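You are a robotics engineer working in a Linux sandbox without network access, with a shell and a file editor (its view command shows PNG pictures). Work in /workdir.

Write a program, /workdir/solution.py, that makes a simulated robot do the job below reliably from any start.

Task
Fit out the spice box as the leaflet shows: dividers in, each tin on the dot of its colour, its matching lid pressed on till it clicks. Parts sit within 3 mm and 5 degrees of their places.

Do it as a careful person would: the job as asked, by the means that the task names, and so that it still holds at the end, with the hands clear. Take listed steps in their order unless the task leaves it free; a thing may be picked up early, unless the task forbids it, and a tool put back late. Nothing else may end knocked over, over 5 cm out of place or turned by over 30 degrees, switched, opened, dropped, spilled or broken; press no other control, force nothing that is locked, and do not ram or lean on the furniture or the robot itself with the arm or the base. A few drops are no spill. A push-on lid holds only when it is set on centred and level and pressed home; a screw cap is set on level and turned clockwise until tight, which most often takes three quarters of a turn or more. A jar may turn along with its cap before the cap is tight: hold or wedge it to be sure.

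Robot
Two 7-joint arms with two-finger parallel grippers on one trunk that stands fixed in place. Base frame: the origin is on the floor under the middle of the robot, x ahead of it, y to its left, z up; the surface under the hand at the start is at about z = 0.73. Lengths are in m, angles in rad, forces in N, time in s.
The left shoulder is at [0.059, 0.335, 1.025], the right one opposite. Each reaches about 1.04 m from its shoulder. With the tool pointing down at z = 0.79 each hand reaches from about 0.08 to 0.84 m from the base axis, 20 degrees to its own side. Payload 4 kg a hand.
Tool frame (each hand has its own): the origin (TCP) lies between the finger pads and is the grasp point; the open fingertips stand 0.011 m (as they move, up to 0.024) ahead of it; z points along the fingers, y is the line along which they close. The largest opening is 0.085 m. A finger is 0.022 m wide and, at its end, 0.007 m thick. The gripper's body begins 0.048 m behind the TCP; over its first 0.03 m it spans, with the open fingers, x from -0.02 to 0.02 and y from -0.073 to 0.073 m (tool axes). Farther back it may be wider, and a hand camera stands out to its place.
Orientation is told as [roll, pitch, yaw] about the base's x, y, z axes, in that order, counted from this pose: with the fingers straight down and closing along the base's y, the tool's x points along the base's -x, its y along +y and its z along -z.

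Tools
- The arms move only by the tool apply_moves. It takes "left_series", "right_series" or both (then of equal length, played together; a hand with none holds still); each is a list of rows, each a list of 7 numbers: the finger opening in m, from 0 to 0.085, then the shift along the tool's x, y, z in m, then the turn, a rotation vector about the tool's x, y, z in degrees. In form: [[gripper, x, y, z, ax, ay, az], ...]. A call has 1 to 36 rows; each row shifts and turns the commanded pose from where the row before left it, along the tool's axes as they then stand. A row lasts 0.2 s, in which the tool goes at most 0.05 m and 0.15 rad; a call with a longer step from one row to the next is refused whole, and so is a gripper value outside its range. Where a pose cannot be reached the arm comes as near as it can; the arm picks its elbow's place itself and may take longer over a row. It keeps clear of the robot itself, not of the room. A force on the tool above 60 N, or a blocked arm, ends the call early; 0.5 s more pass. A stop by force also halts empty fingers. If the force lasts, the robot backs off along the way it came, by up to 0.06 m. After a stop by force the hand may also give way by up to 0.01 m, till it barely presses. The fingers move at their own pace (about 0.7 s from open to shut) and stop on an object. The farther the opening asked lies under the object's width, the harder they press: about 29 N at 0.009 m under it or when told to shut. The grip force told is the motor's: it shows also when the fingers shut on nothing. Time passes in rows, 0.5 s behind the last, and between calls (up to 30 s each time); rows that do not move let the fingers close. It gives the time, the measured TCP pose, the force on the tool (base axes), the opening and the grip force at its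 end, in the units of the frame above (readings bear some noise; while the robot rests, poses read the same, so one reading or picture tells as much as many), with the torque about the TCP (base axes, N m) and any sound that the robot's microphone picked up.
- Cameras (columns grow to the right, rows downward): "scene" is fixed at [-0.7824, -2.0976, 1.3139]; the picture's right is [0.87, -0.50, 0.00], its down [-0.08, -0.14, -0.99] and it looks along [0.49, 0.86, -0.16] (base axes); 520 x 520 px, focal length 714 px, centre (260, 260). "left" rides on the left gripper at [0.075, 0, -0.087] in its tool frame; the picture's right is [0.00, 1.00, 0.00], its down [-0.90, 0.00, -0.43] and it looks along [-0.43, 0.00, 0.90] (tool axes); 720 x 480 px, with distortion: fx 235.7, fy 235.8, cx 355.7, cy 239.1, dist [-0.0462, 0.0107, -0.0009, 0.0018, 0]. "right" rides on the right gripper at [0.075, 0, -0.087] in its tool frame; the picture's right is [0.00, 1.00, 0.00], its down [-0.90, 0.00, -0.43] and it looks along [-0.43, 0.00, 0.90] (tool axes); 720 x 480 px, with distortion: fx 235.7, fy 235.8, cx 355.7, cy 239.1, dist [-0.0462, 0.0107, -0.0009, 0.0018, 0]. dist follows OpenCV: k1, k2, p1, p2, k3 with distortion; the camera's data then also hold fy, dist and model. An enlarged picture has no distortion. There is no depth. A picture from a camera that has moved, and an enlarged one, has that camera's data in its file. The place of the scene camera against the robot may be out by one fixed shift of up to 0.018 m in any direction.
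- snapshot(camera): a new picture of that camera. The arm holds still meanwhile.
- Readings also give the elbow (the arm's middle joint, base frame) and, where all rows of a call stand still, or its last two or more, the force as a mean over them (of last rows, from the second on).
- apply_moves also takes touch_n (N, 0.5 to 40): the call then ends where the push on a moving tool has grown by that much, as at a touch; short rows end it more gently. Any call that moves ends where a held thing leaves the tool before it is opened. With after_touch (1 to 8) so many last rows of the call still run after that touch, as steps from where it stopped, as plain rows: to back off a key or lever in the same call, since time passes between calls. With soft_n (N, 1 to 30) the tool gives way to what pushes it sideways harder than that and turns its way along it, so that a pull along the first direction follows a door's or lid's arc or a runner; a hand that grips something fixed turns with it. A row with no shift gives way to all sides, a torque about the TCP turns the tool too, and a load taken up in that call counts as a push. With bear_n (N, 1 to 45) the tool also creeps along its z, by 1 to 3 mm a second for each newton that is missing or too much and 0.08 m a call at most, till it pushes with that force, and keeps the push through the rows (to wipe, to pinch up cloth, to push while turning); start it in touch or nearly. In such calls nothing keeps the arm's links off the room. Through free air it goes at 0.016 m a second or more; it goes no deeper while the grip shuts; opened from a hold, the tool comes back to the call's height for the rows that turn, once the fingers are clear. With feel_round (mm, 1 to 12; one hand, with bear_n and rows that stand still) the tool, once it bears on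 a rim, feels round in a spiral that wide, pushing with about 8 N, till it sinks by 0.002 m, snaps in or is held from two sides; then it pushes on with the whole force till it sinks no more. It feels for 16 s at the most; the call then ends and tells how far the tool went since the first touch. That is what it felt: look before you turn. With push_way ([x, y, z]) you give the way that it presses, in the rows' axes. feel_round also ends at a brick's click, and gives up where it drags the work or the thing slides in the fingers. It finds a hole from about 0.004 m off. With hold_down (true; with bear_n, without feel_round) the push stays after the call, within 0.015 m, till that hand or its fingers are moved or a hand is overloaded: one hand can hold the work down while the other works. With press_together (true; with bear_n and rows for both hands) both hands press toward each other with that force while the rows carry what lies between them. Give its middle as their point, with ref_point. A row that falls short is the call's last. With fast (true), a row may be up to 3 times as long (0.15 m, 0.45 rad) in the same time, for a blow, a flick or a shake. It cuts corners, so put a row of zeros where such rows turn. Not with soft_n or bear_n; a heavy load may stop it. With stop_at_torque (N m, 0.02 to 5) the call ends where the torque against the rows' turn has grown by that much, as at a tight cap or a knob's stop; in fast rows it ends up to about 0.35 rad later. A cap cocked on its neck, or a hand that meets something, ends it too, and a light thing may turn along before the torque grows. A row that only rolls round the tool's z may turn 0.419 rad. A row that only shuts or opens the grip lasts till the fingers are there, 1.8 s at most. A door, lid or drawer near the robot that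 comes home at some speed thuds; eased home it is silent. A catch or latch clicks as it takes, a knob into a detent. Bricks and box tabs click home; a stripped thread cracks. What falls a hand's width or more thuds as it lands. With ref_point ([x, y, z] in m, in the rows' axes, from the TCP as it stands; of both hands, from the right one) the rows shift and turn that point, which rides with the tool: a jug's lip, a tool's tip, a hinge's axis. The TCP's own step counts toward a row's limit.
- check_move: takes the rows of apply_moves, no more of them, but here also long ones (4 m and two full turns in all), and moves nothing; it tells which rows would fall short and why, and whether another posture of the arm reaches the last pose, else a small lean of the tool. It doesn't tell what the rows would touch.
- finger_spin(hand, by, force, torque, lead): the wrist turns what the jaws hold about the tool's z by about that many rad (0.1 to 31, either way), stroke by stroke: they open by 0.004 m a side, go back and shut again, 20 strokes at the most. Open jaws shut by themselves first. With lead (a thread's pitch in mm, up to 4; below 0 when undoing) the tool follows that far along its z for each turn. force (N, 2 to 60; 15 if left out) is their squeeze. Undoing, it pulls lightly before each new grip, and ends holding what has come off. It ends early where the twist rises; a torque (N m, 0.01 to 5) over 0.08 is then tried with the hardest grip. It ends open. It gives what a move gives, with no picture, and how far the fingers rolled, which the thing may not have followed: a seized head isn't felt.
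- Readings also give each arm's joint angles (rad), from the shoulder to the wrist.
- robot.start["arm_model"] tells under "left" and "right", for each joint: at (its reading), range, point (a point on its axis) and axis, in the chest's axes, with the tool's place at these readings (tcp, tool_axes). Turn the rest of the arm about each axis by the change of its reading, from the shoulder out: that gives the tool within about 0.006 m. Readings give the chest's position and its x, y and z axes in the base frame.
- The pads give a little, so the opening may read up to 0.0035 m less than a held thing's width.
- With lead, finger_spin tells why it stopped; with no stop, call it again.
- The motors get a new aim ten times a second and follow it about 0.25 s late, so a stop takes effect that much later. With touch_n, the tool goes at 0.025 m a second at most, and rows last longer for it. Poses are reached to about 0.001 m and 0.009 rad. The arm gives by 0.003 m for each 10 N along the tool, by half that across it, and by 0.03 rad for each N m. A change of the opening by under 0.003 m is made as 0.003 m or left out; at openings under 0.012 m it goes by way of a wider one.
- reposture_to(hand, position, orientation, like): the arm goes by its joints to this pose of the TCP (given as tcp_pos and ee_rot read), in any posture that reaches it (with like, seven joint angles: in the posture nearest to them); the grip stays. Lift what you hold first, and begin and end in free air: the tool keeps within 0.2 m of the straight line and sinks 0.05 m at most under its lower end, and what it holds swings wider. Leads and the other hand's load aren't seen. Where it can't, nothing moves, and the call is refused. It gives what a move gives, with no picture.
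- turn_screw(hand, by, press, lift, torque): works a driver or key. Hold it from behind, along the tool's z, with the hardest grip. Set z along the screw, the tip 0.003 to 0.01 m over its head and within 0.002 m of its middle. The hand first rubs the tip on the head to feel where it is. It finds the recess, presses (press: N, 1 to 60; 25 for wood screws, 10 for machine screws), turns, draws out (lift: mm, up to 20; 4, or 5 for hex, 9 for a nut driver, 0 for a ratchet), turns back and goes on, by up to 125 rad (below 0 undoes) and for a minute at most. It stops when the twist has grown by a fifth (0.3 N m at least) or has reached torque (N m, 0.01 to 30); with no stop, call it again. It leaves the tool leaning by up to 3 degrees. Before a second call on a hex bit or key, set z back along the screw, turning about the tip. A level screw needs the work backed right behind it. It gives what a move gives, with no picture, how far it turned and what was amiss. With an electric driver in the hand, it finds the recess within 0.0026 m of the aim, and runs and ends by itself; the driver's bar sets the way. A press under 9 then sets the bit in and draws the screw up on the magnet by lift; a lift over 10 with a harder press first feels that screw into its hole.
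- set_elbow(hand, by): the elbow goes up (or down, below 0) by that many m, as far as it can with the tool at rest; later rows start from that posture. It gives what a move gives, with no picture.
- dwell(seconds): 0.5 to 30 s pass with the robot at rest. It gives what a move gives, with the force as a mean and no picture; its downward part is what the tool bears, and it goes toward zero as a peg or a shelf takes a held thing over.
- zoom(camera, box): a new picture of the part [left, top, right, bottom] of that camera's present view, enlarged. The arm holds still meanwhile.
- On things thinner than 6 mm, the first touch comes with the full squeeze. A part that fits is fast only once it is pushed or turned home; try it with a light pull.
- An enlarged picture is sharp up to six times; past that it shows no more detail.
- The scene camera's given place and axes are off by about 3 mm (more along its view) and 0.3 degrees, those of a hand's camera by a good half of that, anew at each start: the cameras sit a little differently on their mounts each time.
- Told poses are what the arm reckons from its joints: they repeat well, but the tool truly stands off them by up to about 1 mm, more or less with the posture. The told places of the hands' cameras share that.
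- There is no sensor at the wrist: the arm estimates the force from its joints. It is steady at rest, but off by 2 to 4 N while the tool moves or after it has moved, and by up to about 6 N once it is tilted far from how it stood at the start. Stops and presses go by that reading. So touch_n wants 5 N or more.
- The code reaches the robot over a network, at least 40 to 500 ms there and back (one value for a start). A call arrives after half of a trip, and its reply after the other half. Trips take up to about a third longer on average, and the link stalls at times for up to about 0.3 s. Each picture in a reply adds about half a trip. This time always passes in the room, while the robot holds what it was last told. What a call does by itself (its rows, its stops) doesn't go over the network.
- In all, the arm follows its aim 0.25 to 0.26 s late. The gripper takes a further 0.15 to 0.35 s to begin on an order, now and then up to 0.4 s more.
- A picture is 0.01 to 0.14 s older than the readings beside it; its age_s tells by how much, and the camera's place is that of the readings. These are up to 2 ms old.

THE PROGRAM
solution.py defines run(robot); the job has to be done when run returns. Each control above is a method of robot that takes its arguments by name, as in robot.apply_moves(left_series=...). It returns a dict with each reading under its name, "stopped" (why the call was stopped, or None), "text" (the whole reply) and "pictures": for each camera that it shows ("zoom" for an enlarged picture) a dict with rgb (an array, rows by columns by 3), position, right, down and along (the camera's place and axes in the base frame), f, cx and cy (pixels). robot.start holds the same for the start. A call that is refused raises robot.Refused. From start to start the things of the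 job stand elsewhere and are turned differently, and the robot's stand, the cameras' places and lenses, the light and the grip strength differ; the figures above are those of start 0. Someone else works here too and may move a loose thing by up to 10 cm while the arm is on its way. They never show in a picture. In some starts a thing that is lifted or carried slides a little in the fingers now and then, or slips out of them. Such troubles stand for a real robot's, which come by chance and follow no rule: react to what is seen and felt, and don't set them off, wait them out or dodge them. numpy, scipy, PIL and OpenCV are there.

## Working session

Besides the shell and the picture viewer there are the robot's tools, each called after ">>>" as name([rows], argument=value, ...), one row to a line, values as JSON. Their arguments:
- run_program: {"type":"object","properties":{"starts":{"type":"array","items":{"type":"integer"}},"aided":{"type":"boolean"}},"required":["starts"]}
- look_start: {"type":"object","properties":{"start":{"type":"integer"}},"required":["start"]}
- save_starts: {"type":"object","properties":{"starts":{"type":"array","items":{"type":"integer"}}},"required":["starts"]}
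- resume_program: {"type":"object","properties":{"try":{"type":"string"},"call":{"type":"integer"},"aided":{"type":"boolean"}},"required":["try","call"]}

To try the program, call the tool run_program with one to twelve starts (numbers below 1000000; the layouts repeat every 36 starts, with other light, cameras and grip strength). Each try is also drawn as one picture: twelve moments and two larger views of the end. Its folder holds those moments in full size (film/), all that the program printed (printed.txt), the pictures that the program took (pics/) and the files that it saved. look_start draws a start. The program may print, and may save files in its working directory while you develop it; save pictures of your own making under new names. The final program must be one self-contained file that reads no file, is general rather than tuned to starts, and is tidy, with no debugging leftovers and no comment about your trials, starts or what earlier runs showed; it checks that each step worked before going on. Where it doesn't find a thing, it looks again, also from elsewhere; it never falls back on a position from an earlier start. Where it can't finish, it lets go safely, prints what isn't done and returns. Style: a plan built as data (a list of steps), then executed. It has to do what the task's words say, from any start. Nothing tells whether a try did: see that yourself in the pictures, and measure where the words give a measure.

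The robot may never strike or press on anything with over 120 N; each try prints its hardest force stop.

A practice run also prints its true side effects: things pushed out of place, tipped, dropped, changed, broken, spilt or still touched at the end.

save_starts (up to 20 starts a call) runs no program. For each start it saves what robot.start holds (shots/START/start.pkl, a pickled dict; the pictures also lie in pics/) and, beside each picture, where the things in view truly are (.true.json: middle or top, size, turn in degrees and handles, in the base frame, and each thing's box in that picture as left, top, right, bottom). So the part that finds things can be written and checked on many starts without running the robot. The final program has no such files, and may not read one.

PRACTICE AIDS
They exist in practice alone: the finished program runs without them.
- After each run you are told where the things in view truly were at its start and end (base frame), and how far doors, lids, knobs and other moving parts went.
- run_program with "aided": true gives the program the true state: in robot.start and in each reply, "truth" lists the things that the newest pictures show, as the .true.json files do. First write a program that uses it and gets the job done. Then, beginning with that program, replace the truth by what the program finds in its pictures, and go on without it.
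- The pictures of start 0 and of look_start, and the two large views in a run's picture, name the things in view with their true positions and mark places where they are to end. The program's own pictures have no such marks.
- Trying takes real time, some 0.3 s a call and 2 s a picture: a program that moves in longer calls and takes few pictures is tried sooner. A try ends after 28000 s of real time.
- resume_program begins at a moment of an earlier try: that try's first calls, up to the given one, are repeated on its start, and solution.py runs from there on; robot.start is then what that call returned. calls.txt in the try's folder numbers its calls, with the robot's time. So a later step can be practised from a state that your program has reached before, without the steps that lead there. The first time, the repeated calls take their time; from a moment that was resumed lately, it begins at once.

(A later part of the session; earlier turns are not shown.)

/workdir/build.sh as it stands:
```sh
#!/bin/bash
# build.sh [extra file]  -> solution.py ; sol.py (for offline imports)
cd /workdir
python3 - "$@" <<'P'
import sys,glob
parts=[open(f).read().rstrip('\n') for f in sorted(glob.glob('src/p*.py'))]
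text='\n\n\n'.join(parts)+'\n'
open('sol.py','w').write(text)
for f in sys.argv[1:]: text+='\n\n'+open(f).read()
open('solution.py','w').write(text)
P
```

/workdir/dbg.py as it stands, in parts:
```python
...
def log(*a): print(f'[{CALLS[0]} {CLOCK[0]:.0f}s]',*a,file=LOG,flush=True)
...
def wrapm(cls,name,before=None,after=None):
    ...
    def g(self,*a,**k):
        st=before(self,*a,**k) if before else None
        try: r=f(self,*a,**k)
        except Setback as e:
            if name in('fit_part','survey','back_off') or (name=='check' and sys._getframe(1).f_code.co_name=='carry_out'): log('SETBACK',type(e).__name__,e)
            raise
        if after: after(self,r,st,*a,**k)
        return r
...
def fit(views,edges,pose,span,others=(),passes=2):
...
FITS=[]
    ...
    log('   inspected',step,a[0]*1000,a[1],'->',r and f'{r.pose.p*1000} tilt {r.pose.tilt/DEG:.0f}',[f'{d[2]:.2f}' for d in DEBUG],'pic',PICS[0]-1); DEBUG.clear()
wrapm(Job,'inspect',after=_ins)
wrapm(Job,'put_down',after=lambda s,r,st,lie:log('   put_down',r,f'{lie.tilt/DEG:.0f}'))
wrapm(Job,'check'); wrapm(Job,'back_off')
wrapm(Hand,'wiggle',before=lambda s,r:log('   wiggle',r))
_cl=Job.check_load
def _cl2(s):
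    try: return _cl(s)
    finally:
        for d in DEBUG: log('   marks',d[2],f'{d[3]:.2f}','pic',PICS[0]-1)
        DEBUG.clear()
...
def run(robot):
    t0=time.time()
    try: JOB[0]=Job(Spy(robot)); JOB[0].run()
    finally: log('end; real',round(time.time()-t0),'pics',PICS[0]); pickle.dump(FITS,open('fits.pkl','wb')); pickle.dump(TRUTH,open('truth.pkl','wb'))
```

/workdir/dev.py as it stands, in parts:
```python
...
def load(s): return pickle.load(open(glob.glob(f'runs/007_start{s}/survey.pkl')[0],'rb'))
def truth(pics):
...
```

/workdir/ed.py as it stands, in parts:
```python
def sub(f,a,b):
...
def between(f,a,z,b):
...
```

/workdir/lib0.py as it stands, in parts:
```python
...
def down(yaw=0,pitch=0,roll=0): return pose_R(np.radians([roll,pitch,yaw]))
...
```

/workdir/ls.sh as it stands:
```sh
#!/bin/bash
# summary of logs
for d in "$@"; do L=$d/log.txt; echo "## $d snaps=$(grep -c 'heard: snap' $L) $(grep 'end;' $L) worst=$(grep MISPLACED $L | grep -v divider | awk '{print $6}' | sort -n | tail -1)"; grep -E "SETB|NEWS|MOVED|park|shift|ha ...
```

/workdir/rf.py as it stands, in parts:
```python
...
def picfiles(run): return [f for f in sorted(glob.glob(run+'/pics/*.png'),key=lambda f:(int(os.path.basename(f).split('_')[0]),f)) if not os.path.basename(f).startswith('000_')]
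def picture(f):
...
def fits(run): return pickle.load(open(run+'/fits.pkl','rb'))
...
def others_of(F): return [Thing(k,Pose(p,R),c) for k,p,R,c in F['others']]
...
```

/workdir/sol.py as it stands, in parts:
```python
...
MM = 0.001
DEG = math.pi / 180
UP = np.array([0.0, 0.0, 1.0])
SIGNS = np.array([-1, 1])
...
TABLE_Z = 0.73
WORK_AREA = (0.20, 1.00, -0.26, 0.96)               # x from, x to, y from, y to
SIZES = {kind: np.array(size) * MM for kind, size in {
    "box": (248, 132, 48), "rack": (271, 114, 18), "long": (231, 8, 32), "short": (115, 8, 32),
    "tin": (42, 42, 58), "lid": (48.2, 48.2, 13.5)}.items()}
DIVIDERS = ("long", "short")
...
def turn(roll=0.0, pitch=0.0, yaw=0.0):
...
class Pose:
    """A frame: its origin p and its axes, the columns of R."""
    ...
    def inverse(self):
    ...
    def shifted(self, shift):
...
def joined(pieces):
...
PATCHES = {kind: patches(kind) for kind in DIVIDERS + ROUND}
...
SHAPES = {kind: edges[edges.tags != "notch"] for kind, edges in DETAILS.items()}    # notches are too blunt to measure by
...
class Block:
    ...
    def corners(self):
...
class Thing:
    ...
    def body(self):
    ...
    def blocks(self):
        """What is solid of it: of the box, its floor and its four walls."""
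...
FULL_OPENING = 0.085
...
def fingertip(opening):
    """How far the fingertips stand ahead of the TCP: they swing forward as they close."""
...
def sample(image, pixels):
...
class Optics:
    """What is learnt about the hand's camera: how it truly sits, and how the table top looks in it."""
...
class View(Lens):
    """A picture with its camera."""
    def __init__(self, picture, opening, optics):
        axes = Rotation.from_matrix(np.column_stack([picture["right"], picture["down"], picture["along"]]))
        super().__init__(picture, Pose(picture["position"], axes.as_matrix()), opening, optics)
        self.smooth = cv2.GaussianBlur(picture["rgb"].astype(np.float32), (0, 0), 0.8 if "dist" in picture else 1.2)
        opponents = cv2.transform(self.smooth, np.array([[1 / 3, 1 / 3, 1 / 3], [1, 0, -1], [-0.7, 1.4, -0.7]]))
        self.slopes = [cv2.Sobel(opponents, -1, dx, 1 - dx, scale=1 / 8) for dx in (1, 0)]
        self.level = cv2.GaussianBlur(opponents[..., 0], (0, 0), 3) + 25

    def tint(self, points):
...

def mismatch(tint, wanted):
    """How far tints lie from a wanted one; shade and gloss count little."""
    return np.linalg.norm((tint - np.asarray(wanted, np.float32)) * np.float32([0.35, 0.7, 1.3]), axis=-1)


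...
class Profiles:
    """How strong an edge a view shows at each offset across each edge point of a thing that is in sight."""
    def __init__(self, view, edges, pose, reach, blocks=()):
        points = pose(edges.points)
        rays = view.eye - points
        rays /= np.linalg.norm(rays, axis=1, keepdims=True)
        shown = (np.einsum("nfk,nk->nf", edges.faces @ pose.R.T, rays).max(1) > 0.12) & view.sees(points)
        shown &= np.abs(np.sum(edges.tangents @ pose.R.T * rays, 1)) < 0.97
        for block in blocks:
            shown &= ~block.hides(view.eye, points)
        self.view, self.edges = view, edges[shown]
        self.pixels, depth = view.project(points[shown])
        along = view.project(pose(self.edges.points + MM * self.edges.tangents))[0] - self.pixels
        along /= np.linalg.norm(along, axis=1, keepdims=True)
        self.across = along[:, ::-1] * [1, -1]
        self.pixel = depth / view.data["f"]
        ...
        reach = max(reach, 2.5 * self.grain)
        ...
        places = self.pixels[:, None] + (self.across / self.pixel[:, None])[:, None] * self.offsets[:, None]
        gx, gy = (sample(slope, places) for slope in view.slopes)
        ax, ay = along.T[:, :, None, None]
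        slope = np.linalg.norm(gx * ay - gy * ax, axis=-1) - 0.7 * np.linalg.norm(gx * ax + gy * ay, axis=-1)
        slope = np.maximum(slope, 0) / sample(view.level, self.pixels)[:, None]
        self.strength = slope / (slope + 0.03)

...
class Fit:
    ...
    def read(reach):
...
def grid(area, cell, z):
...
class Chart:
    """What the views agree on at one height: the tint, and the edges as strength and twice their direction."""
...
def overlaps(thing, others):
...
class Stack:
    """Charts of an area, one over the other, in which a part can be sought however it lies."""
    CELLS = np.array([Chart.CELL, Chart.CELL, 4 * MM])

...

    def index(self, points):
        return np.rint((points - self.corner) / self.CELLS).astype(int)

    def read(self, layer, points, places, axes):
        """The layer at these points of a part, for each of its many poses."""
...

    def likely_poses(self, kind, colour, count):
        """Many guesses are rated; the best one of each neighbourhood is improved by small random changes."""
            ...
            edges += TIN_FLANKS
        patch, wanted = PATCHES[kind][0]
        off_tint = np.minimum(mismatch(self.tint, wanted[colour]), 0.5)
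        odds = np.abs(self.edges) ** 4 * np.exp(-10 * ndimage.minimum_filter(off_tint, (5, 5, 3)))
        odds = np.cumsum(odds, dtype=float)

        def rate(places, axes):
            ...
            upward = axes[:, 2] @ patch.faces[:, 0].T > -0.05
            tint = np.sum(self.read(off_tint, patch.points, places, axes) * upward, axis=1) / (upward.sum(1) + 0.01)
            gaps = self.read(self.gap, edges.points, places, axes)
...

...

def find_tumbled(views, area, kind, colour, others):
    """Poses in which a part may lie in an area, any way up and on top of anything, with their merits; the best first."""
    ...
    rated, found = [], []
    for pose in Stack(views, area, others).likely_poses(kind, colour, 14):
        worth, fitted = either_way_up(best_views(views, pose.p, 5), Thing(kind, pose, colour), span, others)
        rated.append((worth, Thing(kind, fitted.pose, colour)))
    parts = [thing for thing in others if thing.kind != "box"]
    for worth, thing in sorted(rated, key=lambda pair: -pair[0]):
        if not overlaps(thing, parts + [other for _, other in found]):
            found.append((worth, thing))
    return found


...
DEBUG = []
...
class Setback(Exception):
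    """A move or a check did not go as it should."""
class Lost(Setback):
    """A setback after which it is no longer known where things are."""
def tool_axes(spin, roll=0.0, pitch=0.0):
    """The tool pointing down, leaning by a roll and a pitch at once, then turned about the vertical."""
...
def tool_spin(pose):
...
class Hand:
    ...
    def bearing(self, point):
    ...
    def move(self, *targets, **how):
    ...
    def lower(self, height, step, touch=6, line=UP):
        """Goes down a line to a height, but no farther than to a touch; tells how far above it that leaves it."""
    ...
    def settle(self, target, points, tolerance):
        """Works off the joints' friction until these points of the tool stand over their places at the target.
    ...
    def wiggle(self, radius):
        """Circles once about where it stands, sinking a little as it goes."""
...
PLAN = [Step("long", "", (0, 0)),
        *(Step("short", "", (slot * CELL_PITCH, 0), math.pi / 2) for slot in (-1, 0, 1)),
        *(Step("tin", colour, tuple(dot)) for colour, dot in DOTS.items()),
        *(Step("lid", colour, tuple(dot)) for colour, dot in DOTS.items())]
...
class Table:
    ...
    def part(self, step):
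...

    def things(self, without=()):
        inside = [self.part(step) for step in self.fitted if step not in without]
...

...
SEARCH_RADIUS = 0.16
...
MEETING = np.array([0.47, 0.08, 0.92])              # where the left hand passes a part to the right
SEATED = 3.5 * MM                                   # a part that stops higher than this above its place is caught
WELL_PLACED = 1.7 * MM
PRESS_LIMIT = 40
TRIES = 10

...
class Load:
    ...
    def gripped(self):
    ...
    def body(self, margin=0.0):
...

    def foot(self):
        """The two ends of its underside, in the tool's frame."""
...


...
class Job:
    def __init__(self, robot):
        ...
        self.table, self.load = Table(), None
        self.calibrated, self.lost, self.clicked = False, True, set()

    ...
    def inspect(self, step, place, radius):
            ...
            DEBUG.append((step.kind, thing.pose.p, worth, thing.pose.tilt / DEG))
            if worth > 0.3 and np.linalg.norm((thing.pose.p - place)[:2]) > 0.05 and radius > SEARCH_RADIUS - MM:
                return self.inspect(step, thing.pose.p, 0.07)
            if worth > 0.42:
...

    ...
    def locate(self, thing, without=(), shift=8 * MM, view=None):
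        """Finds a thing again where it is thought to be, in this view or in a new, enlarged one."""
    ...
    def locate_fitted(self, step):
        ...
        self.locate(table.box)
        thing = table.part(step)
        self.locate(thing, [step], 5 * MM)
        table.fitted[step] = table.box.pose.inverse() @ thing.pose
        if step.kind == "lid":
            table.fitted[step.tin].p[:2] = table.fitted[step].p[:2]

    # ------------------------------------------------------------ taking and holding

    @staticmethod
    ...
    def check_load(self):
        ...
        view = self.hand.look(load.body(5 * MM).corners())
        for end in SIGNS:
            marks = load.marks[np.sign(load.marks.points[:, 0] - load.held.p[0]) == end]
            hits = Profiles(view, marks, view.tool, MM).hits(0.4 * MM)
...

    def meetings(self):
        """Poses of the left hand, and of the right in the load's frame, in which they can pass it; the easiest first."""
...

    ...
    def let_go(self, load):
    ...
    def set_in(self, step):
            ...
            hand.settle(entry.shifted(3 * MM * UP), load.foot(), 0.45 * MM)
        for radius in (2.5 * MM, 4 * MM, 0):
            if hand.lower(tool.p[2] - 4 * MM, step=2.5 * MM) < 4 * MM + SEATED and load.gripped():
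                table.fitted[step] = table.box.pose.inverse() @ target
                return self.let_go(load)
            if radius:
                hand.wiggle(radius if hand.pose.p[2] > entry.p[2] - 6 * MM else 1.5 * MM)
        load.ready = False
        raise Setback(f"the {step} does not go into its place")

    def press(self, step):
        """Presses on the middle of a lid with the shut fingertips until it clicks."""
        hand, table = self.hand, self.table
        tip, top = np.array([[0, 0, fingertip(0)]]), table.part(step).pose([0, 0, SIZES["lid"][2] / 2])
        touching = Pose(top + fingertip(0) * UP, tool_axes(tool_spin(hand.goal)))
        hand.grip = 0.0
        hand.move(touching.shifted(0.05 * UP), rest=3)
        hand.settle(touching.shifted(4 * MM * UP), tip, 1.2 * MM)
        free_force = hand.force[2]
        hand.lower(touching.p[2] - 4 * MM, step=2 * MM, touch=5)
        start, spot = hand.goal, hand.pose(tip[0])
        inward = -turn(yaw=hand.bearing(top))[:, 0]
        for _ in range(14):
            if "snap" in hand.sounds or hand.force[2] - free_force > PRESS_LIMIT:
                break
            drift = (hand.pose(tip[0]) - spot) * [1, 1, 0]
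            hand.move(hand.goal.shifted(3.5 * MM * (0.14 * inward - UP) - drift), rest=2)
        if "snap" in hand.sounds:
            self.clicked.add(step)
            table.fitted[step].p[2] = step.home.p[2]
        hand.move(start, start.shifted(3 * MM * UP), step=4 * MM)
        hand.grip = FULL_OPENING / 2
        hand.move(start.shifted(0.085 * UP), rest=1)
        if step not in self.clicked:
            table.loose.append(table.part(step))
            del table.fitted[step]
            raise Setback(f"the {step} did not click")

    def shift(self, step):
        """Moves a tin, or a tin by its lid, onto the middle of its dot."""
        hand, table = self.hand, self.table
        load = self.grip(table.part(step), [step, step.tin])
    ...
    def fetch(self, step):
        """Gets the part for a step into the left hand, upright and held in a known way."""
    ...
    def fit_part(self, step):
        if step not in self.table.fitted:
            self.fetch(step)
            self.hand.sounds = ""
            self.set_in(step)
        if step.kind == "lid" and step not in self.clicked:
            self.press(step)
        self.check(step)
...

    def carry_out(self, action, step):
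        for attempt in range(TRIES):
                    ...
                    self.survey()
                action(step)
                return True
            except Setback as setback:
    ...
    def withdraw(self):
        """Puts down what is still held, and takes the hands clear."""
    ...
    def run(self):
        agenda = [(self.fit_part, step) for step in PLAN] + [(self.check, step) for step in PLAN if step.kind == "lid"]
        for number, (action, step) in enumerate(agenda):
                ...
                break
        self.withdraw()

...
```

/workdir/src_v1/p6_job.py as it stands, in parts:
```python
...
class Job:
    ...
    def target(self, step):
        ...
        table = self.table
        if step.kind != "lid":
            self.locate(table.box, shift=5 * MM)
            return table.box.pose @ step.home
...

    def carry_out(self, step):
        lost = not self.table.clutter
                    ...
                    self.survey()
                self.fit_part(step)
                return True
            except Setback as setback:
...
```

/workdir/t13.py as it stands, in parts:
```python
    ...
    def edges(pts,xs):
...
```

```bash
cd /workdir; cp -r src src_v3; python3 - <<'P'
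from ed import *
# memory
sub(2,'''        self.smooth = cv2.GaussianBlur(picture["rgb"].astype(np.float32), (0, 0), 0.8 if "dist" in picture else 1.2)
        opponents = cv2.transform(self.smooth, np.array([[1 / 3, 1 / 3, 1 / 3], [1, 0, -1], [-0.7, 1.4, -0.7]]))
        self.slopes = [cv2.Sobel(opponents, -1, dx, 1 - dx, scale=1 / 8) for dx in (1, 0)]
        self.level = cv2.GaussianBlur(opponents[..., 0], (0, 0), 3) + 25
''','''        self.smooth = cv2.GaussianBlur(picture["rgb"].astype(np.float32), (0, 0), 0.8 if "dist" in picture else 1.2)
''')
sub(2,'''def mismatch(tint, wanted):''','''@functools.lru_cache(maxsize=6)
def relief(view):
    """How lightness and hue change along the rows and the columns of a picture, and how light it is there."""
    opponents = cv2.transform(view.smooth, np.array([[1 / 3, 1 / 3, 1 / 3], [1, 0, -1], [-0.7, 1.4, -0.7]]))
    return ([cv2.Sobel(opponents, -1, dx, 1 - dx, scale=1 / 8) for dx in (1, 0)],
            cv2.GaussianBlur(opponents[..., 0], (0, 0), 3) + 25)


def mismatch(tint, wanted):''')
sub(2,'''        gx, gy = (sample(slope, places) for slope in view.slopes)
''','''        slopes, level = relief(view)
        gx, gy = (sample(slope, places) for slope in slopes)
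''')
sub(2,'sample(view.level, self.pixels)','sample(level, self.pixels)')
between(3,'''    """Charts of an area, one over the other''','''    def index(self''','''    """Charts of an area, one over the other, in which a part of some tint can be sought however it lies."""
    CELLS = np.array([Chart.CELL, Chart.CELL, 4 * MM])
    LEVELS = 32

    def __init__(self, views, area, wanted, others):
        self.corner, self.random = np.array([area[0], area[2], TABLE_Z - self.CELLS[2]]), np.random.default_rng(0)
        shape = (*grid(area, Chart.CELL, 0).shape[:2], self.LEVELS)
        self.edges, self.off_tint, self.gap = (np.zeros(shape, kind) for kind in (np.complex64, np.float32, np.float32))
        for level in range(self.LEVELS):
            chart, gap = Chart(views, self.corner[2] + level * self.CELLS[2], area), self.gap[..., level]
            gap[:] = chart.points[..., 2] - TABLE_Z
            for block in (block for thing in others for block in thing.blocks()):
                cells = self.index(block.corners())[:, :2]
                patch = tuple(map(slice, np.maximum(cells.min(0) - 2, 0), np.maximum(cells.max(0) + 3, 0)))
                gap[patch] = np.minimum(gap[patch], block.gap(chart.points[patch]))
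            trust = np.clip(chart.weight - 0.7, 0, 1) * (gap > 2.5 * MM)            # one view alone tells no height
            self.edges[..., level] = chart.edges * trust
            self.off_tint[..., level] = np.minimum(mismatch(chart.tint, wanted), 0.5)

''')
sub(3,'def likely_poses(self, kind, colour, count):','def likely_poses(self, kind, count):')
sub(3,'''        patch, wanted = PATCHES[kind][0]
        off_tint = np.minimum(mismatch(self.tint, wanted[colour]), 0.5)
        odds = np.abs(self.edges) ** 4 * np.exp(-10 * ndimage.minimum_filter(off_tint, (5, 5, 3)))
''','''        patch, _ = PATCHES[kind][0]
        odds = np.abs(self.edges) ** 4 * np.exp(-10 * ndimage.minimum_filter(self.off_tint, (5, 5, 3)))
''')
sub(3,'self.read(off_tint, patch','self.read(self.off_tint, patch')
sub(3,'Stack(views, area, others).likely_poses(kind, colour, 14)','Stack(views, area, PATCHES[kind][0][1][colour], others).likely_poses(kind, 14)')
sub(3,'''        if not overlaps(thing, parts + [other for _, other in found]):
''','''        if not lies_within(thing, parts + [other for _, other in found]):
''')
sub(3,'''    parts = [thing for thing in others if thing.kind != "box"]
''','''    parts = [thing for thing in others if thing.kind in PATCHES]
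''')
sub(3,'''def find_tumbled(''','''def lies_within(thing, others):
    """Whether much of a part would lie inside other ones; a lid may hook over a rim, and dividers cross."""
    skin = joined([patch for patch, _ in PATCHES[thing.kind]])
    points = thing.pose(skin.points - 1.5 * MM * skin.faces[:, 0])
    return np.mean(np.any([other.body.gap(points) < 0 for other in others], axis=0)) > 0.4


def find_tumbled(''')
# job
sub(6,'''            if worth > 0.3 and np.linalg.norm((thing.pose.p - place)[:2]) > 0.05 and radius > SEARCH_RADIUS - MM:
''','''            if worth > 0.25 and radius > SEARCH_RADIUS - MM:
''')
sub(6,'''        thing = table.part(step)
        self.locate(thing, [step], 5 * MM)
''','''        thing = table.part(step)
        try:
            self.locate(thing, [step], 5 * MM)
        except Lost:
            if step not in self.clicked:
                table.count_as_loose(step)
            raise
''')
sub(5,'''    def things(self, without=()):''','''    def count_as_loose(self, step):
        self.loose.append(self.part(step))
        del self.fitted[step]

    def things(self, without=()):''')
between(6,'''        for end in SIGNS:
            marks''','''    def meetings''','''        ends = [load.marks[np.sign(load.marks.points[:, 0] - load.held.p[0]) == end] for end in SIGNS]
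        hits = [Profiles(view, marks, view.tool, MM).hits(0.4 * MM) for marks in ends]
        DEBUG.append(("marks", [(len(each), round(each.sum() / max(len(each), 1), 2)) for each in hits], load.sag(view) / MM))
        if any(len(each) > 2 and each.mean() < 0.4 for each in hits) or load.sag(view) > 2.3 * MM:
            load.ready = False
            raise Setback(f"the {load.thing} has slid in the fingers")
        return view

''')
sub(6,'''    def foot(self):''','''    def sag(self, view):
        """How far the top of a divider has sunk under the camera, as its width there tells."""
        if self.thing.kind not in DIVIDERS:
            return 0.0
        pose = view.tool @ self.held
        shown = fit([view], SHAPES[self.thing.kind], pose, (3 * MM, MM, 4 * MM, 0, 6 * DEG, 0.4 * DEG), passes=3)
        spot = [self.held.inverse()([0.055, 0, 0])[0], 0, SIZES[self.thing.kind][2] / 2]
        return (pose(spot) - shown.pose(spot))[2]

    def foot(self):''')
between(6,'''        for radius in (2.5 * MM, 4 * MM, 0):''','''    def shift(self''','''        for radius in (2.5 * MM, 4 * MM, 0):
            short_by = hand.lower(tool.p[2] - 4 * MM, step=2.5 * MM) - 4 * MM
            if short_by < ENTERED[step.kind] and load.gripped():
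                table.fitted[step] = table.box.pose.inverse() @ target
                if step.kind == "lid" or step.kind in DIVIDERS and short_by > SEATED:
                    self.to_press.add(step)
                return self.let_go(load)
            if radius and hand.pose.p[2] > entry.p[2] - 6 * MM:
                hand.wiggle(radius)
        load.ready = False
        raise Setback(f"the {step} does not go into its place")

    def press(self, step):
        """Presses on the middle of a part with the shut fingertips until a lid clicks, or a divider is down."""
        hand, table = self.hand, self.table
        tip, top = np.array([0, 0, fingertip(0)]), table.part(step).pose(SIZES[step.kind][2] / 2 * UP)
        touching = Pose(top + tip, tool_axes(tool_spin(hand.goal)))
        hand.grip = 0.0
        hand.move(touching.shifted(0.05 * UP), rest=3)
        hand.settle(touching.shifted(0.032 * UP), tip[None], 1.2 * MM)
        hand.lower(touching.p[2] - 4 * MM, step=2 * MM, touch=5)
        start, spot, free_force = hand.goal, hand.pose(tip), hand.force[2]
        inward = -turn(yaw=hand.bearing(top))[:, 0]

        def home():
            return "snap" in hand.sounds if step.kind == "lid" else hand.pose(tip)[2] < top[2] + 2 * MM

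        for _ in range(14):
            if hand.force[2] - free_force > PRESS_FORCES[step.kind][not home()]:
                break
            drift = (hand.pose(tip) - spot) * [1, 1, 0]
            hand.move(hand.goal.shifted(3.5 * MM * (0.14 * inward - UP) - drift), rest=2)
        self.to_press.remove(step)
        pressed = home()
        if pressed:
            table.fitted[step].p[2] = step.home.p[2]
        else:
            table.count_as_loose(step)
        hand.move(start, start.shifted(3 * MM * UP), step=4 * MM)
        hand.grip = FULL_OPENING / 2
        hand.move(start.shifted(0.085 * UP), rest=1)
        if not pressed:
            raise Lost(f"the {step} cannot be pressed home")

''')
sub(6,'''            if step not in self.clicked:
                table.count_as_loose''','''            if step.kind != "lid":
                table.count_as_loose''')
sub(6,'self.calibrated, self.lost, self.clicked = False, True, set()','self.calibrated, self.lost, self.to_press = False, True, set()')
sub(6,'''        if step not in self.table.fitted:
            self.fetch(step)''','''        if step.kind == "lid" and step.tin not in self.table.fitted:
            self.fit_part(step.tin)
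        if step not in self.table.fitted:
            self.fetch(step)''')
sub(6,'''        if step.kind == "lid" and step not in self.clicked:
            self.press(step)''','''        if step in self.to_press:
            self.press(step)''')
sub(6,'''SEATED = 3.5 * MM                                   # a part that stops higher than this above its place is caught
''','''# A part is let go if it stops less than this far over its place: a divider that binds in its slots comes free by that.
ENTERED = {"long": 26 * MM, "short": 26 * MM, "tin": 10 * MM, "lid": 3.5 * MM}
SEATED = 2.5 * MM
''')
sub(6,'''PRESS_LIMIT = 40
''','''PRESS_FORCES = {"long": (3, 15), "short": (3, 15), "lid": (17, 40)}        # the least and the most, in N
''')
sub(6,'def carry_out(self, action, step):','def carry_out(self, step):')
sub(6,'                action(step)\n','                self.fit_part(step)\n')
between(6,'        agenda = [','        self.withdraw()','''        second_looks = [step for step in PLAN if step.kind == "lid"]
        for number, step in enumerate(PLAN + second_looks):
            if not self.carry_out(step):
                print("Not done:", ", ".join(map(str, PLAN[number:] or [step])))
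                break
''')
sub('dbg.py','''        for d in DEBUG: log('   marks',d[2],f'{d[3]:.2f}','pic',PICS[0]-1)''','''        for d in DEBUG: d[0]=='marks' and log('   marks',str(d[1]).replace('np.float64','').replace(' ',''),f'{d[2]:.1f}','pic',PICS[0]-1)''')
sub('dbg.py',"""wrapm(Job,'inspect',after=_ins)""","""wrapm(Job,'inspect',after=_ins)
CASES=[]
def _lr(s,r,st,place,radius):
    f=sys._getframe(2).f_locals; step=f['step']
    CASES.append(dict(kind=step.kind,colour=step.colour,spot=place,radius=radius,pics=list(range(PICS[0]-len(r),PICS[0])),things=[(t.kind,t.pose.p,t.pose.R,t.colour) for t in s.table.things()],mount=(s.hand.optics.mount.p,s.hand.optics.mount.R),table=s.hand.optics.table))
wrapm(Job,'look_round',after=_lr)
wrapm(Job,'press',before=lambda s,step:step.kind!='lid' and log('   PRESS',step))""")
sub('dbg.py',"""pickle.dump(FITS,open('fits.pkl','wb'));""","""pickle.dump(FITS,open('fits.pkl','wb')); pickle.dump(CASES,open('cases.pkl','wb')); import resource; log('peak MB',resource.getrusage(resource.RUSAGE_SELF).ru_maxrss//1024);""")
sub('dbg.py',"""if name in('fit_part','survey','back_off') or (name=='check' and sys._getframe(1).f_code.co_name=='carry_out')""","""if name in('fit_part','survey','back_off')""")
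P
sed -i 's/DROPPED|inspected/DROPPED|PRESS|inspected/' ls.sh; ./build.sh; cat > t33.py <<'P'
from rf import *
import resource,time
run='runs/027_start21'; F=[f for f in fits(run) if f['pic']==386][-1]
o=Optics(Pose(*F['mount']),F['table']); fs=picfiles(run); V=[View(picture(fs[k]),.085,o) for k in range(387,391)]
O=others_of(F); t=time.time()
for w,th in find_tumbled(V,np.add.outer([.561,.449],.19*SIGNS).ravel(),'lid','orange',O)[:3]: print(f'{w:.2f}',th.pose.p*1000,th.pose.tilt/DEG)
print(time.time()-t); V=[View(picture(fs[k]),.085,o) for k in range(357,387)]
for w,th in find_tumbled(V,WORK_AREA,'lid','orange',O)[:3]: print(f'{w:.2f}',th.pose.p*1000,th.pose.tilt/DEG)
print(time.time()-t,resource.getrusage(resource.RUSAGE_SELF).ru_maxrss//1024)
print([t for n,ts in pickle.load(open(run+'/truth.pkl','rb')) if n in range(387,391) for t in ts if t['name']=='orange lid'][-1:])
P
python3 t33.py
```

```text
0.46 [558.96 384.84 798.67] 69.75673707466603
11.980514526367188
0.45 [559.01 385.02 798.59] 69.91467997912042
54.604076862335205 629
[]
```

```bash
cd /workdir; python3 - <<'P'
from ed import *
sub(6,'''        hand.lower(touching.p[2] - 4 * MM, step=2 * MM, touch=5)
        start, spot, free_force = hand.goal, hand.pose(tip), hand.force[2]
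''','''        free_force = hand.force[2]
        hand.lower(touching.p[2] - 4 * MM, step=2 * MM, touch=5)
        start, spot = hand.goal, hand.pose(tip)
''')
P
./build.sh dbg.py x6.py; python3 -c "import solution"; rm -f log.txt
```

```text
(no output)
```

>>> run_program(starts=[24,29,30,31,32,33], aided=true)

```text
start 24: the program ran to its end; ended at 798 s after 424 calls; force stops 0; side effects: sb cross0 is still touched; picture: runs/029_start24/film.png
truly, at the start (base frame, m): spice box middle [0.564, 0.297, 0.754], turned -90.0 degrees; long divider middle [0.681, 0.3, 0.754], turned -90.0 degrees; short divider middle [0.656, 0.129, 0.746], turned -176.0 degrees; short divider middle [0.721, 0.226, 0.754], turned -90.0 degrees; short divider middle [0.734, 0.555, 0.746], turned -75.0 degrees; red tin middle [0.359, 0.496, 0.759], turned 114.0 degrees; yellow tin middle [0.564, 0.664, 0.759], turned -147.0 degrees; green tin middle [0.572, 0.756, 0.759], turned -84.0 degrees; blue tin middle [0.658, 0.664, 0.759], turned -148.0 degrees; orange tin middle [0.658, 0.49, 0.759], turned 151.0 degrees; black tin middle [0.485, 0.532, 0.759], turned -32.0 degrees; white tin middle [0.329, 0.366, 0.759], turned -95.0 degrees; purple tin middle [0.559, 0.545, 0.759], turned -23.0 degrees; red lid middle [0.523, -0.017, 0.737], turned 24.0 degrees; yellow lid middle [0.459, 0.128, 0.737], turned 89.0 degrees; green lid middle [0.603, 0.012, 0.737], turned -102.0 degrees
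truly, at the end (base frame, m): spice box middle [0.564, 0.297, 0.754], turned -90.0 degrees; long divider middle [0.564, 0.296, 0.762], turned -91.0 degrees; short divider middle [0.411, 0.486, 0.961], turned -150.0 degrees; short divider middle [0.721, 0.226, 0.754], turned -90.0 degrees; short divider middle [0.734, 0.555, 0.746], turned -75.0 degrees; red tin middle [0.359, 0.496, 0.759], turned 114.0 degrees; yellow tin middle [0.564, 0.664, 0.759], turned -147.0 degrees; green tin middle [0.572, 0.756, 0.759], turned -84.0 degrees; blue tin middle [0.658, 0.664, 0.759], turned -148.0 degrees; orange tin middle [0.658, 0.49, 0.759], turned 151.0 degrees; black tin middle [0.485, 0.532, 0.759], turned -32.0 degrees; white tin middle [0.329, 0.366, 0.759], turned -95.0 degrees; purple tin middle [0.559, 0.545, 0.759], turned -23.0 degrees; red lid middle [0.523, -0.017, 0.737], turned 24.0 degrees; yellow lid middle [0.459, 0.128, 0.737], turned 89.0 degrees; green lid middle [0.603, 0.012, 0.737], turned -102.0 degrees
short divider: the short divider has slid in the fingers
short divider: the short divider could not be set down
short divider: the short divider could not be set down
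short divider: the short divider could not be set down
short divider: the short divider could not be set down
short divider: the short divider could not be set down
short divider: the short divider could not be set down
short divider: the short divider could not be set down
short divider: the short divider could not be set down
short divider: the short divider could not be set down
Not done: short divider, short divider, short divider, blue tin, green tin, yellow tin, red tin, purple tin, white tin, black tin, orange tin, blue lid, green lid, yellow lid, red lid, purple lid, white lid, black lid, orange lid
the short divider could not be set down

start 29: the program ran to its end; ended at 2158 s after 1225 calls; force stops 0; side effects: none; picture: runs/029_start29/film.png
truly, at the start (base frame, m): spice box middle [0.556, 0.284, 0.754], turned -92.0 degrees; long divider middle [0.676, 0.303, 0.754], turned -90.0 degrees; short divider middle [0.671, 0.584, 0.746], turned 69.0 degrees; short divider middle [0.42, 0.198, 0.746], turned 120.0 degrees; short divider middle [0.756, 0.303, 0.754], turned -90.0 degrees; red tin middle [0.331, 0.564, 0.759], turned 116.0 degrees; yellow tin middle [0.392, 0.716, 0.759], turned -172.0 degrees; green tin middle [0.74, 0.689, 0.759], turned 79.0 degrees; blue tin middle [0.533, 0.585, 0.759], turned -71.0 degrees; orange tin middle [0.57, 0.456, 0.759], turned -31.0 degrees; black tin middle [0.519, 0.71, 0.759], turned 169.0 degrees; white tin middle [0.476, 0.484, 0.759], turned 128.0 degrees; purple tin middle [0.414, 0.581, 0.759], turned 35.0 degrees; red lid middle [0.426, 0.012, 0.737], turned -111.0 degrees; yellow lid middle [0.423, 0.392, 0.737], turned 92.0 degrees; green lid middle [0.683, 0.069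, 0.737], turned 60.0 degrees
truly, at the end (base frame, m): spice box middle [0.556, 0.284, 0.754], turned -92.0 degrees; long divider middle [0.556, 0.284, 0.762], turned -92.0 degrees; short divider middle [0.556, 0.284, 0.762], turned 177.0 degrees; short divider middle [0.559, 0.342, 0.762], turned 177.0 degrees; short divider middle [0.554, 0.226, 0.762], turned -2.0 degrees; red tin middle [0.59, 0.37, 0.775], turned 120.0 degrees; orange tin middle [0.532, 0.372, 0.775], turned -4.0 degrees; black tin middle [0.528, 0.315, 0.775], turned -164.0 degrees; white tin middle [0.526, 0.256, 0.775], turned 66.0 degrees; purple tin middle [0.524, 0.199, 0.775], turned 2.0 degrees; red lid middle [0.59, 0.37, 0.801], turned -23.0 degrees; yellow lid middle [0.587, 0.313, 0.802], turned 106.0 degrees; green lid middle [0.585, 0.254, 0.801], turned 43.0 degrees; blue lid middle [0.583, 0.195, 0.801], turned 137.0 degrees; orange lid middle [0.532, 0.372, 0.801], turned -73.0 degrees; black lid middle [0.528, 0.315, 0.801], turned -7.0 degrees
short divider: the fingers met something on their way down to the short divider
short divider: injected drop
blue tin: injected drop
black tin: stopped in row 2 (left hand): the held thing left the tool; the commanded pose is now the measured one
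black tin: injected drop
yellow lid: the yellow lid has slid in the fingers
purple lid: injected drop
purple lid: the fingers met something on their way down to the purple lid
orange lid: injected drop

start 30: the program ran to its end; ended at 2710 s after 1446 calls; force stops 0; side effects: none; picture: runs/029_start30/film.png
truly, at the start (base frame, m): spice box middle [0.577, 0.311, 0.754], turned -90.0 degrees; long divider middle [0.681, 0.3, 0.754], turned -90.0 degrees; short divider middle [0.721, 0.374, 0.754], turned -90.0 degrees; short divider middle [0.721, 0.226, 0.754], turned -90.0 degrees; short divider middle [0.761, 0.3, 0.754], turned -90.0 degrees; red tin middle [0.625, 0.736, 0.759], turned -43.0 degrees; yellow tin middle [0.745, 0.536, 0.759], turned 174.0 degrees; green tin middle [0.353, 0.276, 0.759], turned 87.0 degrees; blue tin middle [0.398, 0.435, 0.759], turned 22.0 degrees; orange tin middle [0.646, 0.534, 0.759], turned -179.0 degrees; black tin middle [0.571, 0.587, 0.759], turned 173.0 degrees; white tin middle [0.318, 0.558, 0.759], turned -105.0 degrees; purple tin middle [0.658, 0.642, 0.759], turned 144.0 degrees; red lid middle [0.664, 0.065, 0.737], turned 155.0 degrees; yellow lid middle [0.747, 0.056, 0.737], turned 88.0 degrees; green lid middle [0.546, 0.08, 0.737], turned 119.0 degrees
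truly, at the end (base frame, m): spice box middle [0.577, 0.311, 0.754], turned -90.0 degrees; long divider middle [0.577, 0.311, 0.762], turned -90.0 degrees; short divider middle [0.576, 0.369, 0.762], turned -180.0 degrees; short divider middle [0.576, 0.311, 0.762], turned 180.0 degrees; orange tin middle [0.548, 0.398, 0.775], turned -149.0 degrees; black tin middle [0.548, 0.34, 0.775], turned -172.0 degrees; red lid middle [0.606, 0.397, 0.801], turned 141.0 degrees; yellow lid middle [0.606, 0.339, 0.801], turned 64.0 degrees; orange lid middle [0.548, 0.398, 0.801], turned -82.0 degrees; black lid middle [0.548, 0.34, 0.801], turned -144.0 degrees; noodle bowl middle [0.531, -0.305, 0.744], turned -90.0 degrees; noodle press base middle [0.568, -0.52, 0.818], turned -90.0 degrees
short divider: the short divider has slid in the fingers
short divider: a pose was out of reach
green tin: stopped in row 1 (left hand): the held thing left the tool; the commanded pose is now the measured one
red tin: injected drop
white tin: injected drop
green lid: injected drop
yellow lid: stopped in row 9 (left hand): the held thing left the tool; the commanded pose is now the measured one
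yellow lid: stopped in row 4 (left hand): the held thing left the tool; the commanded pose is now the measured one
purple lid: injected drop

start 31: the program ran to its end; ended at 2701 s after 1552 calls; force stops 0; side effects: none; picture: runs/029_start31/film.png
truly, at the start (base frame, m): spice box middle [0.555, 0.315, 0.754], turned -88.0 degrees; long divider middle [0.669, 0.291, 0.754], turned -90.0 degrees; short divider middle [0.628, 0.49, 0.746], turned 10.0 degrees; short divider middle [0.708, 0.216, 0.754], turned -90.0 degrees; short divider middle [0.749, 0.29, 0.754], turned -90.0 degrees; red tin middle [0.618, 0.584, 0.759], turned 146.0 degrees; yellow tin middle [0.447, 0.666, 0.759], turned -114.0 degrees; green tin middle [0.815, 0.592, 0.759], turned 29.0 degrees; blue tin middle [0.518, 0.515, 0.759], turned -23.0 degrees; orange tin middle [0.308, 0.443, 0.759], turned -96.0 degrees; black tin middle [0.427, 0.599, 0.759], turned -81.0 degrees; white tin middle [0.725, 0.583, 0.759], turned 111.0 degrees; purple tin middle [0.593, 0.698, 0.759], turned 69.0 degrees; red lid middle [0.312, 0.129, 0.737], turned 89.0 degrees; yellow lid middle [0.469, 0.105, 0.737], turned 150.0 degrees; green lid middle [0.421, 0.37, 0.737], turned 38.0 degrees
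truly, at the end (base frame, m): spice box middle [0.555, 0.315, 0.754], turned -88.0 degrees; long divider middle [0.555, 0.315, 0.762], turned -88.0 degrees; short divider middle [0.554, 0.373, 0.762], turned 2.0 degrees; short divider middle [0.557, 0.257, 0.762], turned 2.0 degrees; short divider middle [0.555, 0.314, 0.762], turned 2.0 degrees; red tin middle [0.583, 0.403, 0.775], turned 163.0 degrees; yellow tin middle [0.584, 0.345, 0.775], turned -106.0 degrees; green tin middle [0.586, 0.287, 0.775], turned 29.0 degrees; blue tin middle [0.588, 0.228, 0.775], turned -35.0 degrees; orange tin middle [0.525, 0.401, 0.775], turned -79.0 degrees; black tin middle [0.526, 0.343, 0.775], turned -64.0 degrees; white tin middle [0.528, 0.284, 0.775], turned -130.0 degrees; purple tin middle [0.53, 0.227, 0.775], turned 22.0 degrees; red lid middle [0.312, 0.129, 0.737], turned 89.0 degrees; yellow lid middle [0.469, 0.105, 0.737], turned 150.0 degrees; green lid middle [0.467, 0.37, 0.754], turned 64.0 degrees
short divider: injected drop
green tin: the green tin has slid in the fingers
yellow tin: injected drop
purple tin: injected drop
white tin: stopped in row 11 (left hand): the held thing left the tool; the commanded pose is now the measured one
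green lid: injected drop
green lid: there is no room to grip the green lid
green lid: there is no room to grip the green lid
green lid: there is no room to grip the green lid
green lid: there is no room to grip the green lid
green lid: there is no room to grip the green lid
green lid: there is no room to grip the green lid
green lid: there is no room to grip the green lid
green lid: there is no room to grip the green lid
green lid: there is no room to grip the green lid
Not done: green lid, yellow lid, red lid, purple lid, white lid, black lid, orange lid

start 32: the program ran to its end; ended at 2369 s after 1244 calls; force stops 0; side effects: none; picture: runs/029_start32/film.png
truly, at the start (base frame, m): spice box middle [0.541, 0.383, 0.754], turned -90.0 degrees; long divider middle [0.671, 0.361, 0.754], turned -88.0 degrees; short divider middle [0.645, 0.682, 0.746], turned -92.0 degrees; short divider middle [0.713, 0.288, 0.754], turned -88.0 degrees; short divider middle [0.751, 0.363, 0.754], turned -88.0 degrees; red tin middle [0.359, 0.644, 0.759], turned 128.0 degrees; yellow tin middle [0.574, 0.741, 0.759], turned -66.0 degrees; green tin middle [0.606, 0.553, 0.759], turned -145.0 degrees; blue tin middle [0.66, 0.804, 0.759], turned -75.0 degrees; orange tin middle [0.413, 0.343, 0.759], turned -112.0 degrees; black tin middle [0.426, 0.582, 0.759], turned 90.0 degrees; white tin middle [0.497, 0.645, 0.759], turned -86.0 degrees; purple tin middle [0.396, 0.719, 0.759], turned -115.0 degrees; red lid middle [0.523, -0.031, 0.737], turned 118.0 degrees; yellow lid middle [0.714, 0.162, 0.737], turned 94.0 degrees; green lid middle [0.557, 0.146, 0.737], turned 33.0 degrees
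truly, at the end (base frame, m): spice box middle [0.541, 0.383, 0.754], turned -90.0 degrees; long divider middle [0.54, 0.382, 0.762], turned 90.0 degrees; short divider middle [0.541, 0.44, 0.762], turned 180.0 degrees; short divider middle [0.541, 0.382, 0.762], turned 180.0 degrees; short divider middle [0.54, 0.325, 0.762], turned 180.0 degrees; red tin middle [0.57, 0.47, 0.775], turned 128.0 degrees; yellow tin middle [0.571, 0.41, 0.775], turned -71.0 degrees; orange tin middle [0.512, 0.469, 0.775], turned -67.0 degrees; black tin middle [0.512, 0.412, 0.775], turned 105.0 degrees; white tin middle [0.511, 0.354, 0.775], turned -72.0 degrees; purple tin middle [0.512, 0.296, 0.775], turned -145.0 degrees; red lid middle [0.57, 0.47, 0.801], turned 128.0 degrees; yellow lid middle [0.571, 0.41, 0.801], turned 63.0 degrees; green lid middle [0.571, 0.353, 0.801], turned -105.0 degrees; blue lid middle [0.568, 0.296, 0.801], turned 92.0 degrees; orange lid middle [0.512, 0.469, 0.801], turned -120.0 degrees
long divider: the long divider has slid in the fingers
short divider: injected drop
short divider: the fingers met something on their way down to the short divider
blue tin: injected drop
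yellow tin: injected drop
green lid: injected drop
orange lid: injected drop

start 33: the program ran to its end; ended at 1934 s after 1206 calls; force stops 0; side effects: none; picture: runs/029_start33/film.png
truly, at the start (base frame, m): spice box middle [0.549, 0.303, 0.754], turned -84.0 degrees; long divider middle [0.667, 0.318, 0.754], turned -88.0 degrees; short divider middle [0.704, 0.394, 0.754], turned -88.0 degrees; short divider middle [0.411, 0.385, 0.746], turned -105.0 degrees; short divider middle [0.717, 0.104, 0.746], turned -110.0 degrees; red tin middle [0.429, 0.681, 0.759], turned 63.0 degrees; yellow tin middle [0.728, 0.64, 0.759], turned 149.0 degrees; green tin middle [0.382, 0.511, 0.759], turned 159.0 degrees; blue tin middle [0.632, 0.558, 0.759], turned 103.0 degrees; orange tin middle [0.437, 0.578, 0.759], turned 101.0 degrees; black tin middle [0.532, 0.662, 0.759], turned -19.0 degrees; white tin middle [0.533, 0.591, 0.759], turned 100.0 degrees; purple tin middle [0.694, 0.52, 0.759], turned -176.0 degrees; red lid middle [0.309, 0.016, 0.737], turned -51.0 degrees; yellow lid middle [0.375, 0.271, 0.737], turned 119.0 degrees; green lid middle [0.596, 0.117, 0.737], turned -109.0 degrees
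truly, at the end (base frame, m): spice box middle [0.549, 0.303, 0.754], turned -84.0 degrees; long divider middle [0.549, 0.303, 0.762], turned -84.0 degrees; short divider middle [0.549, 0.303, 0.762], turned -174.0 degrees; short divider middle [0.554, 0.245, 0.762], turned 6.0 degrees; short divider middle [0.543, 0.36, 0.762], turned -174.0 degrees; red tin middle [0.569, 0.393, 0.775], turned 69.0 degrees; yellow tin middle [0.575, 0.335, 0.775], turned 87.0 degrees; green tin middle [0.582, 0.276, 0.775], turned 86.0 degrees; blue tin middle [0.587, 0.22, 0.775], turned 93.0 degrees; orange tin middle [0.511, 0.387, 0.775], turned 122.0 degrees; black tin middle [0.518, 0.33, 0.775], turned 2.0 degrees; white tin middle [0.523, 0.271, 0.775], turned 25.0 degrees; purple tin middle [0.529, 0.214, 0.775], turned 159.0 degrees; red lid middle [0.569, 0.393, 0.801], turned 45.0 degrees; yellow lid middle [0.575, 0.335, 0.801], turned -80.0 degrees; green lid middle [0.582, 0.276, 0.801], turned 121.0 degrees
short divider: injected drop
yellow tin: injected drop
white tin: stopped in row 2 (left hand): the held thing left the tool; the commanded pose is now the measured one
white tin: injected drop
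green lid: injected drop
green lid: the green lid could not be set down
yellow lid: injected drop
```

```bash
cd /workdir; grep -A14 -m1 "has slid" runs/029_start24/log.txt | grep -v cand | cut -c1-170; grep -B4 -m1 "has slid" runs/029_start24/log.txt | cut -c1-170; grep -E "park|lower to 76|TRUE held" runs/029_start24/log.txt | tail -4 | cut -c1-170; echo; grep -B7 -A3 -m1 "green lid could not" runs/029_start33/log.txt | cut -c1-170; echo;  grep -B6 -m1 "SETB.*out of reach" runs/029_start30/log.txt | cut -c1-250; for r in 29 32; do echo; grep -B7 "SETB.*fingers met" runs/029_start$r/log.txt | grep -E "choice|lower|SETB|inspected"| cut -c1-190; done; grep -h "peak MB" runs/029*/log.txt; grep "inspected green lid" runs/029_start31/log.txt | head -2
```

```text
[101 149s] SETBACK Setback the short divider has slid in the fingers
[104 152s] == short divider
[104 152s]    park short divider
[105 152s]    choice left 2 cost 0.5 at [383.99 276.01 768.9 ] ang [135.     0.    -0.11] open 16 [-0.26  0.55 -0.31  1.57  0.19  1.06 -0.09]
[107 158s]    lower to 764 left=51.9 went=22.7 drift=[0.3 0.1] F=[0.7 2.7 1.5] w=7.9/0.0
[107 158s] SETBACK Lost the short divider could not be set down
[110 161s] survey from pic 33
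[112 165s]    unwind left [-0.38  0.19 -0.63  1.95  0.13  1.04  0.48] -> [-0.55  0.19 -0.15  1.74  0.03  1.21 -0.14]
[114 168s]       TRUE held short divider off(tool) [-4.87  0.37 19.84] tilt 31/0.3 yaw -90.0/89.8
[116 170s]       TRUE held short divider off(tool) [-5.44  1.58 19.59] tilt 31/0.3 yaw -90.0/89.8
[118 172s]       TRUE held short divider off(tool) [-5.36  0.84 20.3 ] tilt 28/26.0 yaw -100.0/92.4
[120 174s]       TRUE held short divider off(tool) [-4.89  1.69 19.83] tilt 30/11.6 yaw -96.0/90.2
[122 176s]       TRUE held short divider off(tool) [-5.65  0.81 19.34] tilt 31/0.2 yaw -90.0/90.0
[124 178s]       TRUE held short divider off(tool) [-5.28  1.25 20.16] tilt 31/0.2 yaw -90.0/89.9
[126 180s]       TRUE held short divider off(tool) [-4.71  0.65 20.06] tilt 31/0.2 yaw -90.0/89.9
[99 147s]    fit locate box pic31 d=[-0.06 -0.69  0.  ] r=[0.   0.   0.06] sup=0.99 top=1.00 end=0.97 n=513
[101 149s]       TRUE held short divider off(tool) [-4.17 -0.25 19.75] tilt 31/0.3 yaw 179.0/-0.7
[101 149s]    fit sag short pic32 d=[ 3.73  0.18 -8.41] r=[ 0.01 16.48  0.28] sup=0.72 top=0.59 end=1.00 n=44
[101 149s]    marks [(7,(0.0)),(0,(0.0))] 18.2 pic 32
[101 149s] SETBACK Setback the short divider has slid in the fingers
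[409 740s]    park short divider
[413 781s]    lower to 764 left=76.2 went=0.6 drift=[0.  0.1] F=[ 1.2  1.2 -0.4] w=7.9/0.0
[416 785s]    park short divider
[419 793s]    lower to 764 left=74.8 went=0.2 drift=[0.1 0. ] F=[-0.3  0.3  0.9] w=7.9/0.0

[788 1294s]    hand_over green lid
[794 1311s]    grip 36 -> 48.0
[795 1312s]    grip 64 -> 64.5
[798 1318s]    unwind left [-0.88  1.2  -0.88  1.89 -0.82  1.02  0.4 ] -> [-0.52  0.19 -0.12  1.74  0.02  1.22 -0.13]
[798 1318s]    park green lid
[799 1318s]    choice right 20 cost 0.0 at [480.    60.   753.48] ang [-150.    0.    0.] open 56 [-0.17  1.17 -0.55  1.91 -1.57  1.06  1.99]
[801 1328s]    lower to 748 left=17.8 went=56.4 drift=[1.1 0.8] F=[1.1 2.7 5.1] w=36.3/36.2
[801 1328s] SETBACK Lost the green lid could not be set down
[806 1341s]    unwind right [ 0.94  0.7   0.4   1.13 -0.27  1.36 -0.04] -> [-0.49 -0.13 -0.1   1.87 -0.02  1.4   1.96]
[806 1341s] survey from pic 248
[808 1344s]       TRUE MOVED green lid [0.484, 0.03, 0.737]->[0.479, 0.062, 0.737] tilt 0 yaw 133.0->131.0

[185 282s]    fit locate short pic48 d=[ 0.18 -0.28  0.  ] r=[0.   0.   0.05] sup=1.00 top=1.00 end=1.00 n=62
[186 285s]    grip -4 -> 8.0
[187 285s]       TRUE held short divider off(tool) [ 0.02 -0.87  0.09] tilt 3/2.8 yaw -90.0/90.1
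[187 285s]    fit take short pic49 d=[-0.38  0.19  0.89] r=[0.  0.8 0. ] sup=1.00 top=1.00 end=1.00 n=41
[190 288s]    choice left 1 cost 0.7 at [554.27 252.25 786.11] ang [-179.94   -0.      0.23] open 16 [-0.1   1.12 -0.45  0.59  0.41  1.44  1.43]
[191 290s]    NEWS apply_moves ['left hand out of reach, approached as far as the arm can: row 3 (row 3: joint 4 at its end (1 is at the shoulder); short by 0.001 m and 0.07 rad)']
[191 290s] SETBACK Setback a pose was out of reach

[119 191s]    choice left 36 cost 0.4 at [661.08 564.62 769.47] ang [-111.36    0.      0.  ] open 24 [-0.16  0.58 -0.2   1.65  0.14  0.93 -0.04]
[123 200s]    lower to 769 left=37.9 went=26.3 drift=[0.6 0.2] F=[-1.5  0.9 -0.6] w=24.0/24.0
[123 200s] SETBACK Setback the fingers met something on their way down to the short divider
[965 1701s]    inspected purple lid [471.58  -5.42 736.75] 0.07 -> [472.16  -5.68 736.75] tilt 0 ['0.73'] pic 295
[968 1720s]    choice left 60 cost 0.0 at [472.16  -5.68 753.48] ang [140.64   0.     0.  ] open 64 [-0.51  0.19 -0.11  1.74  0.02  1.22 -0.13]
[972 1727s]    lower to 753 left=51.8 went=10.4 drift=[0. 0.] F=[-0.2  1.  -0.1] w=64.4/64.2
[972 1727s] SETBACK Setback the fingers met something on their way down to the purple lid

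[256 570s]    inspected blue tin [659.89 803.08 759.  ] 0.16 -> [659.76 802.95 759.  ] tilt 0 [] pic 88
[259 592s]    choice left 60 cost 19.1 at [640.99 351.95 802.58] ang [147.9   -0.62  -0.  ] open 48 [-0.55  0.19 -0.16  1.74  0.04  1.22 -0.13]
[263 601s]    lower to 803 left=43.7 went=17.1 drift=[0.3 0. ] F=[-1.4  2.1  0.9] w=47.9/48.0
[263 601s] SETBACK Setback the fingers met something on their way down to the short divider
[421 798s] peak MB 342
[1225 2158s] peak MB 648
[1446 2710s] peak MB 500
[1552 2701s] peak MB 459
[1244 2368s] peak MB 491
[1206 1934s] peak MB 456
[918 1449s]    inspected green lid [466.25 369.16 753.97] 0.07 -> [466.78 368.94 754.26] tilt 89 ['0.42', '0.63'] pic 292
[918 1449s]    inspected green lid [494.71 328.35 867.13] 0.16 -> [466.78 368.94 754.26] tilt 89 [] pic 292
```

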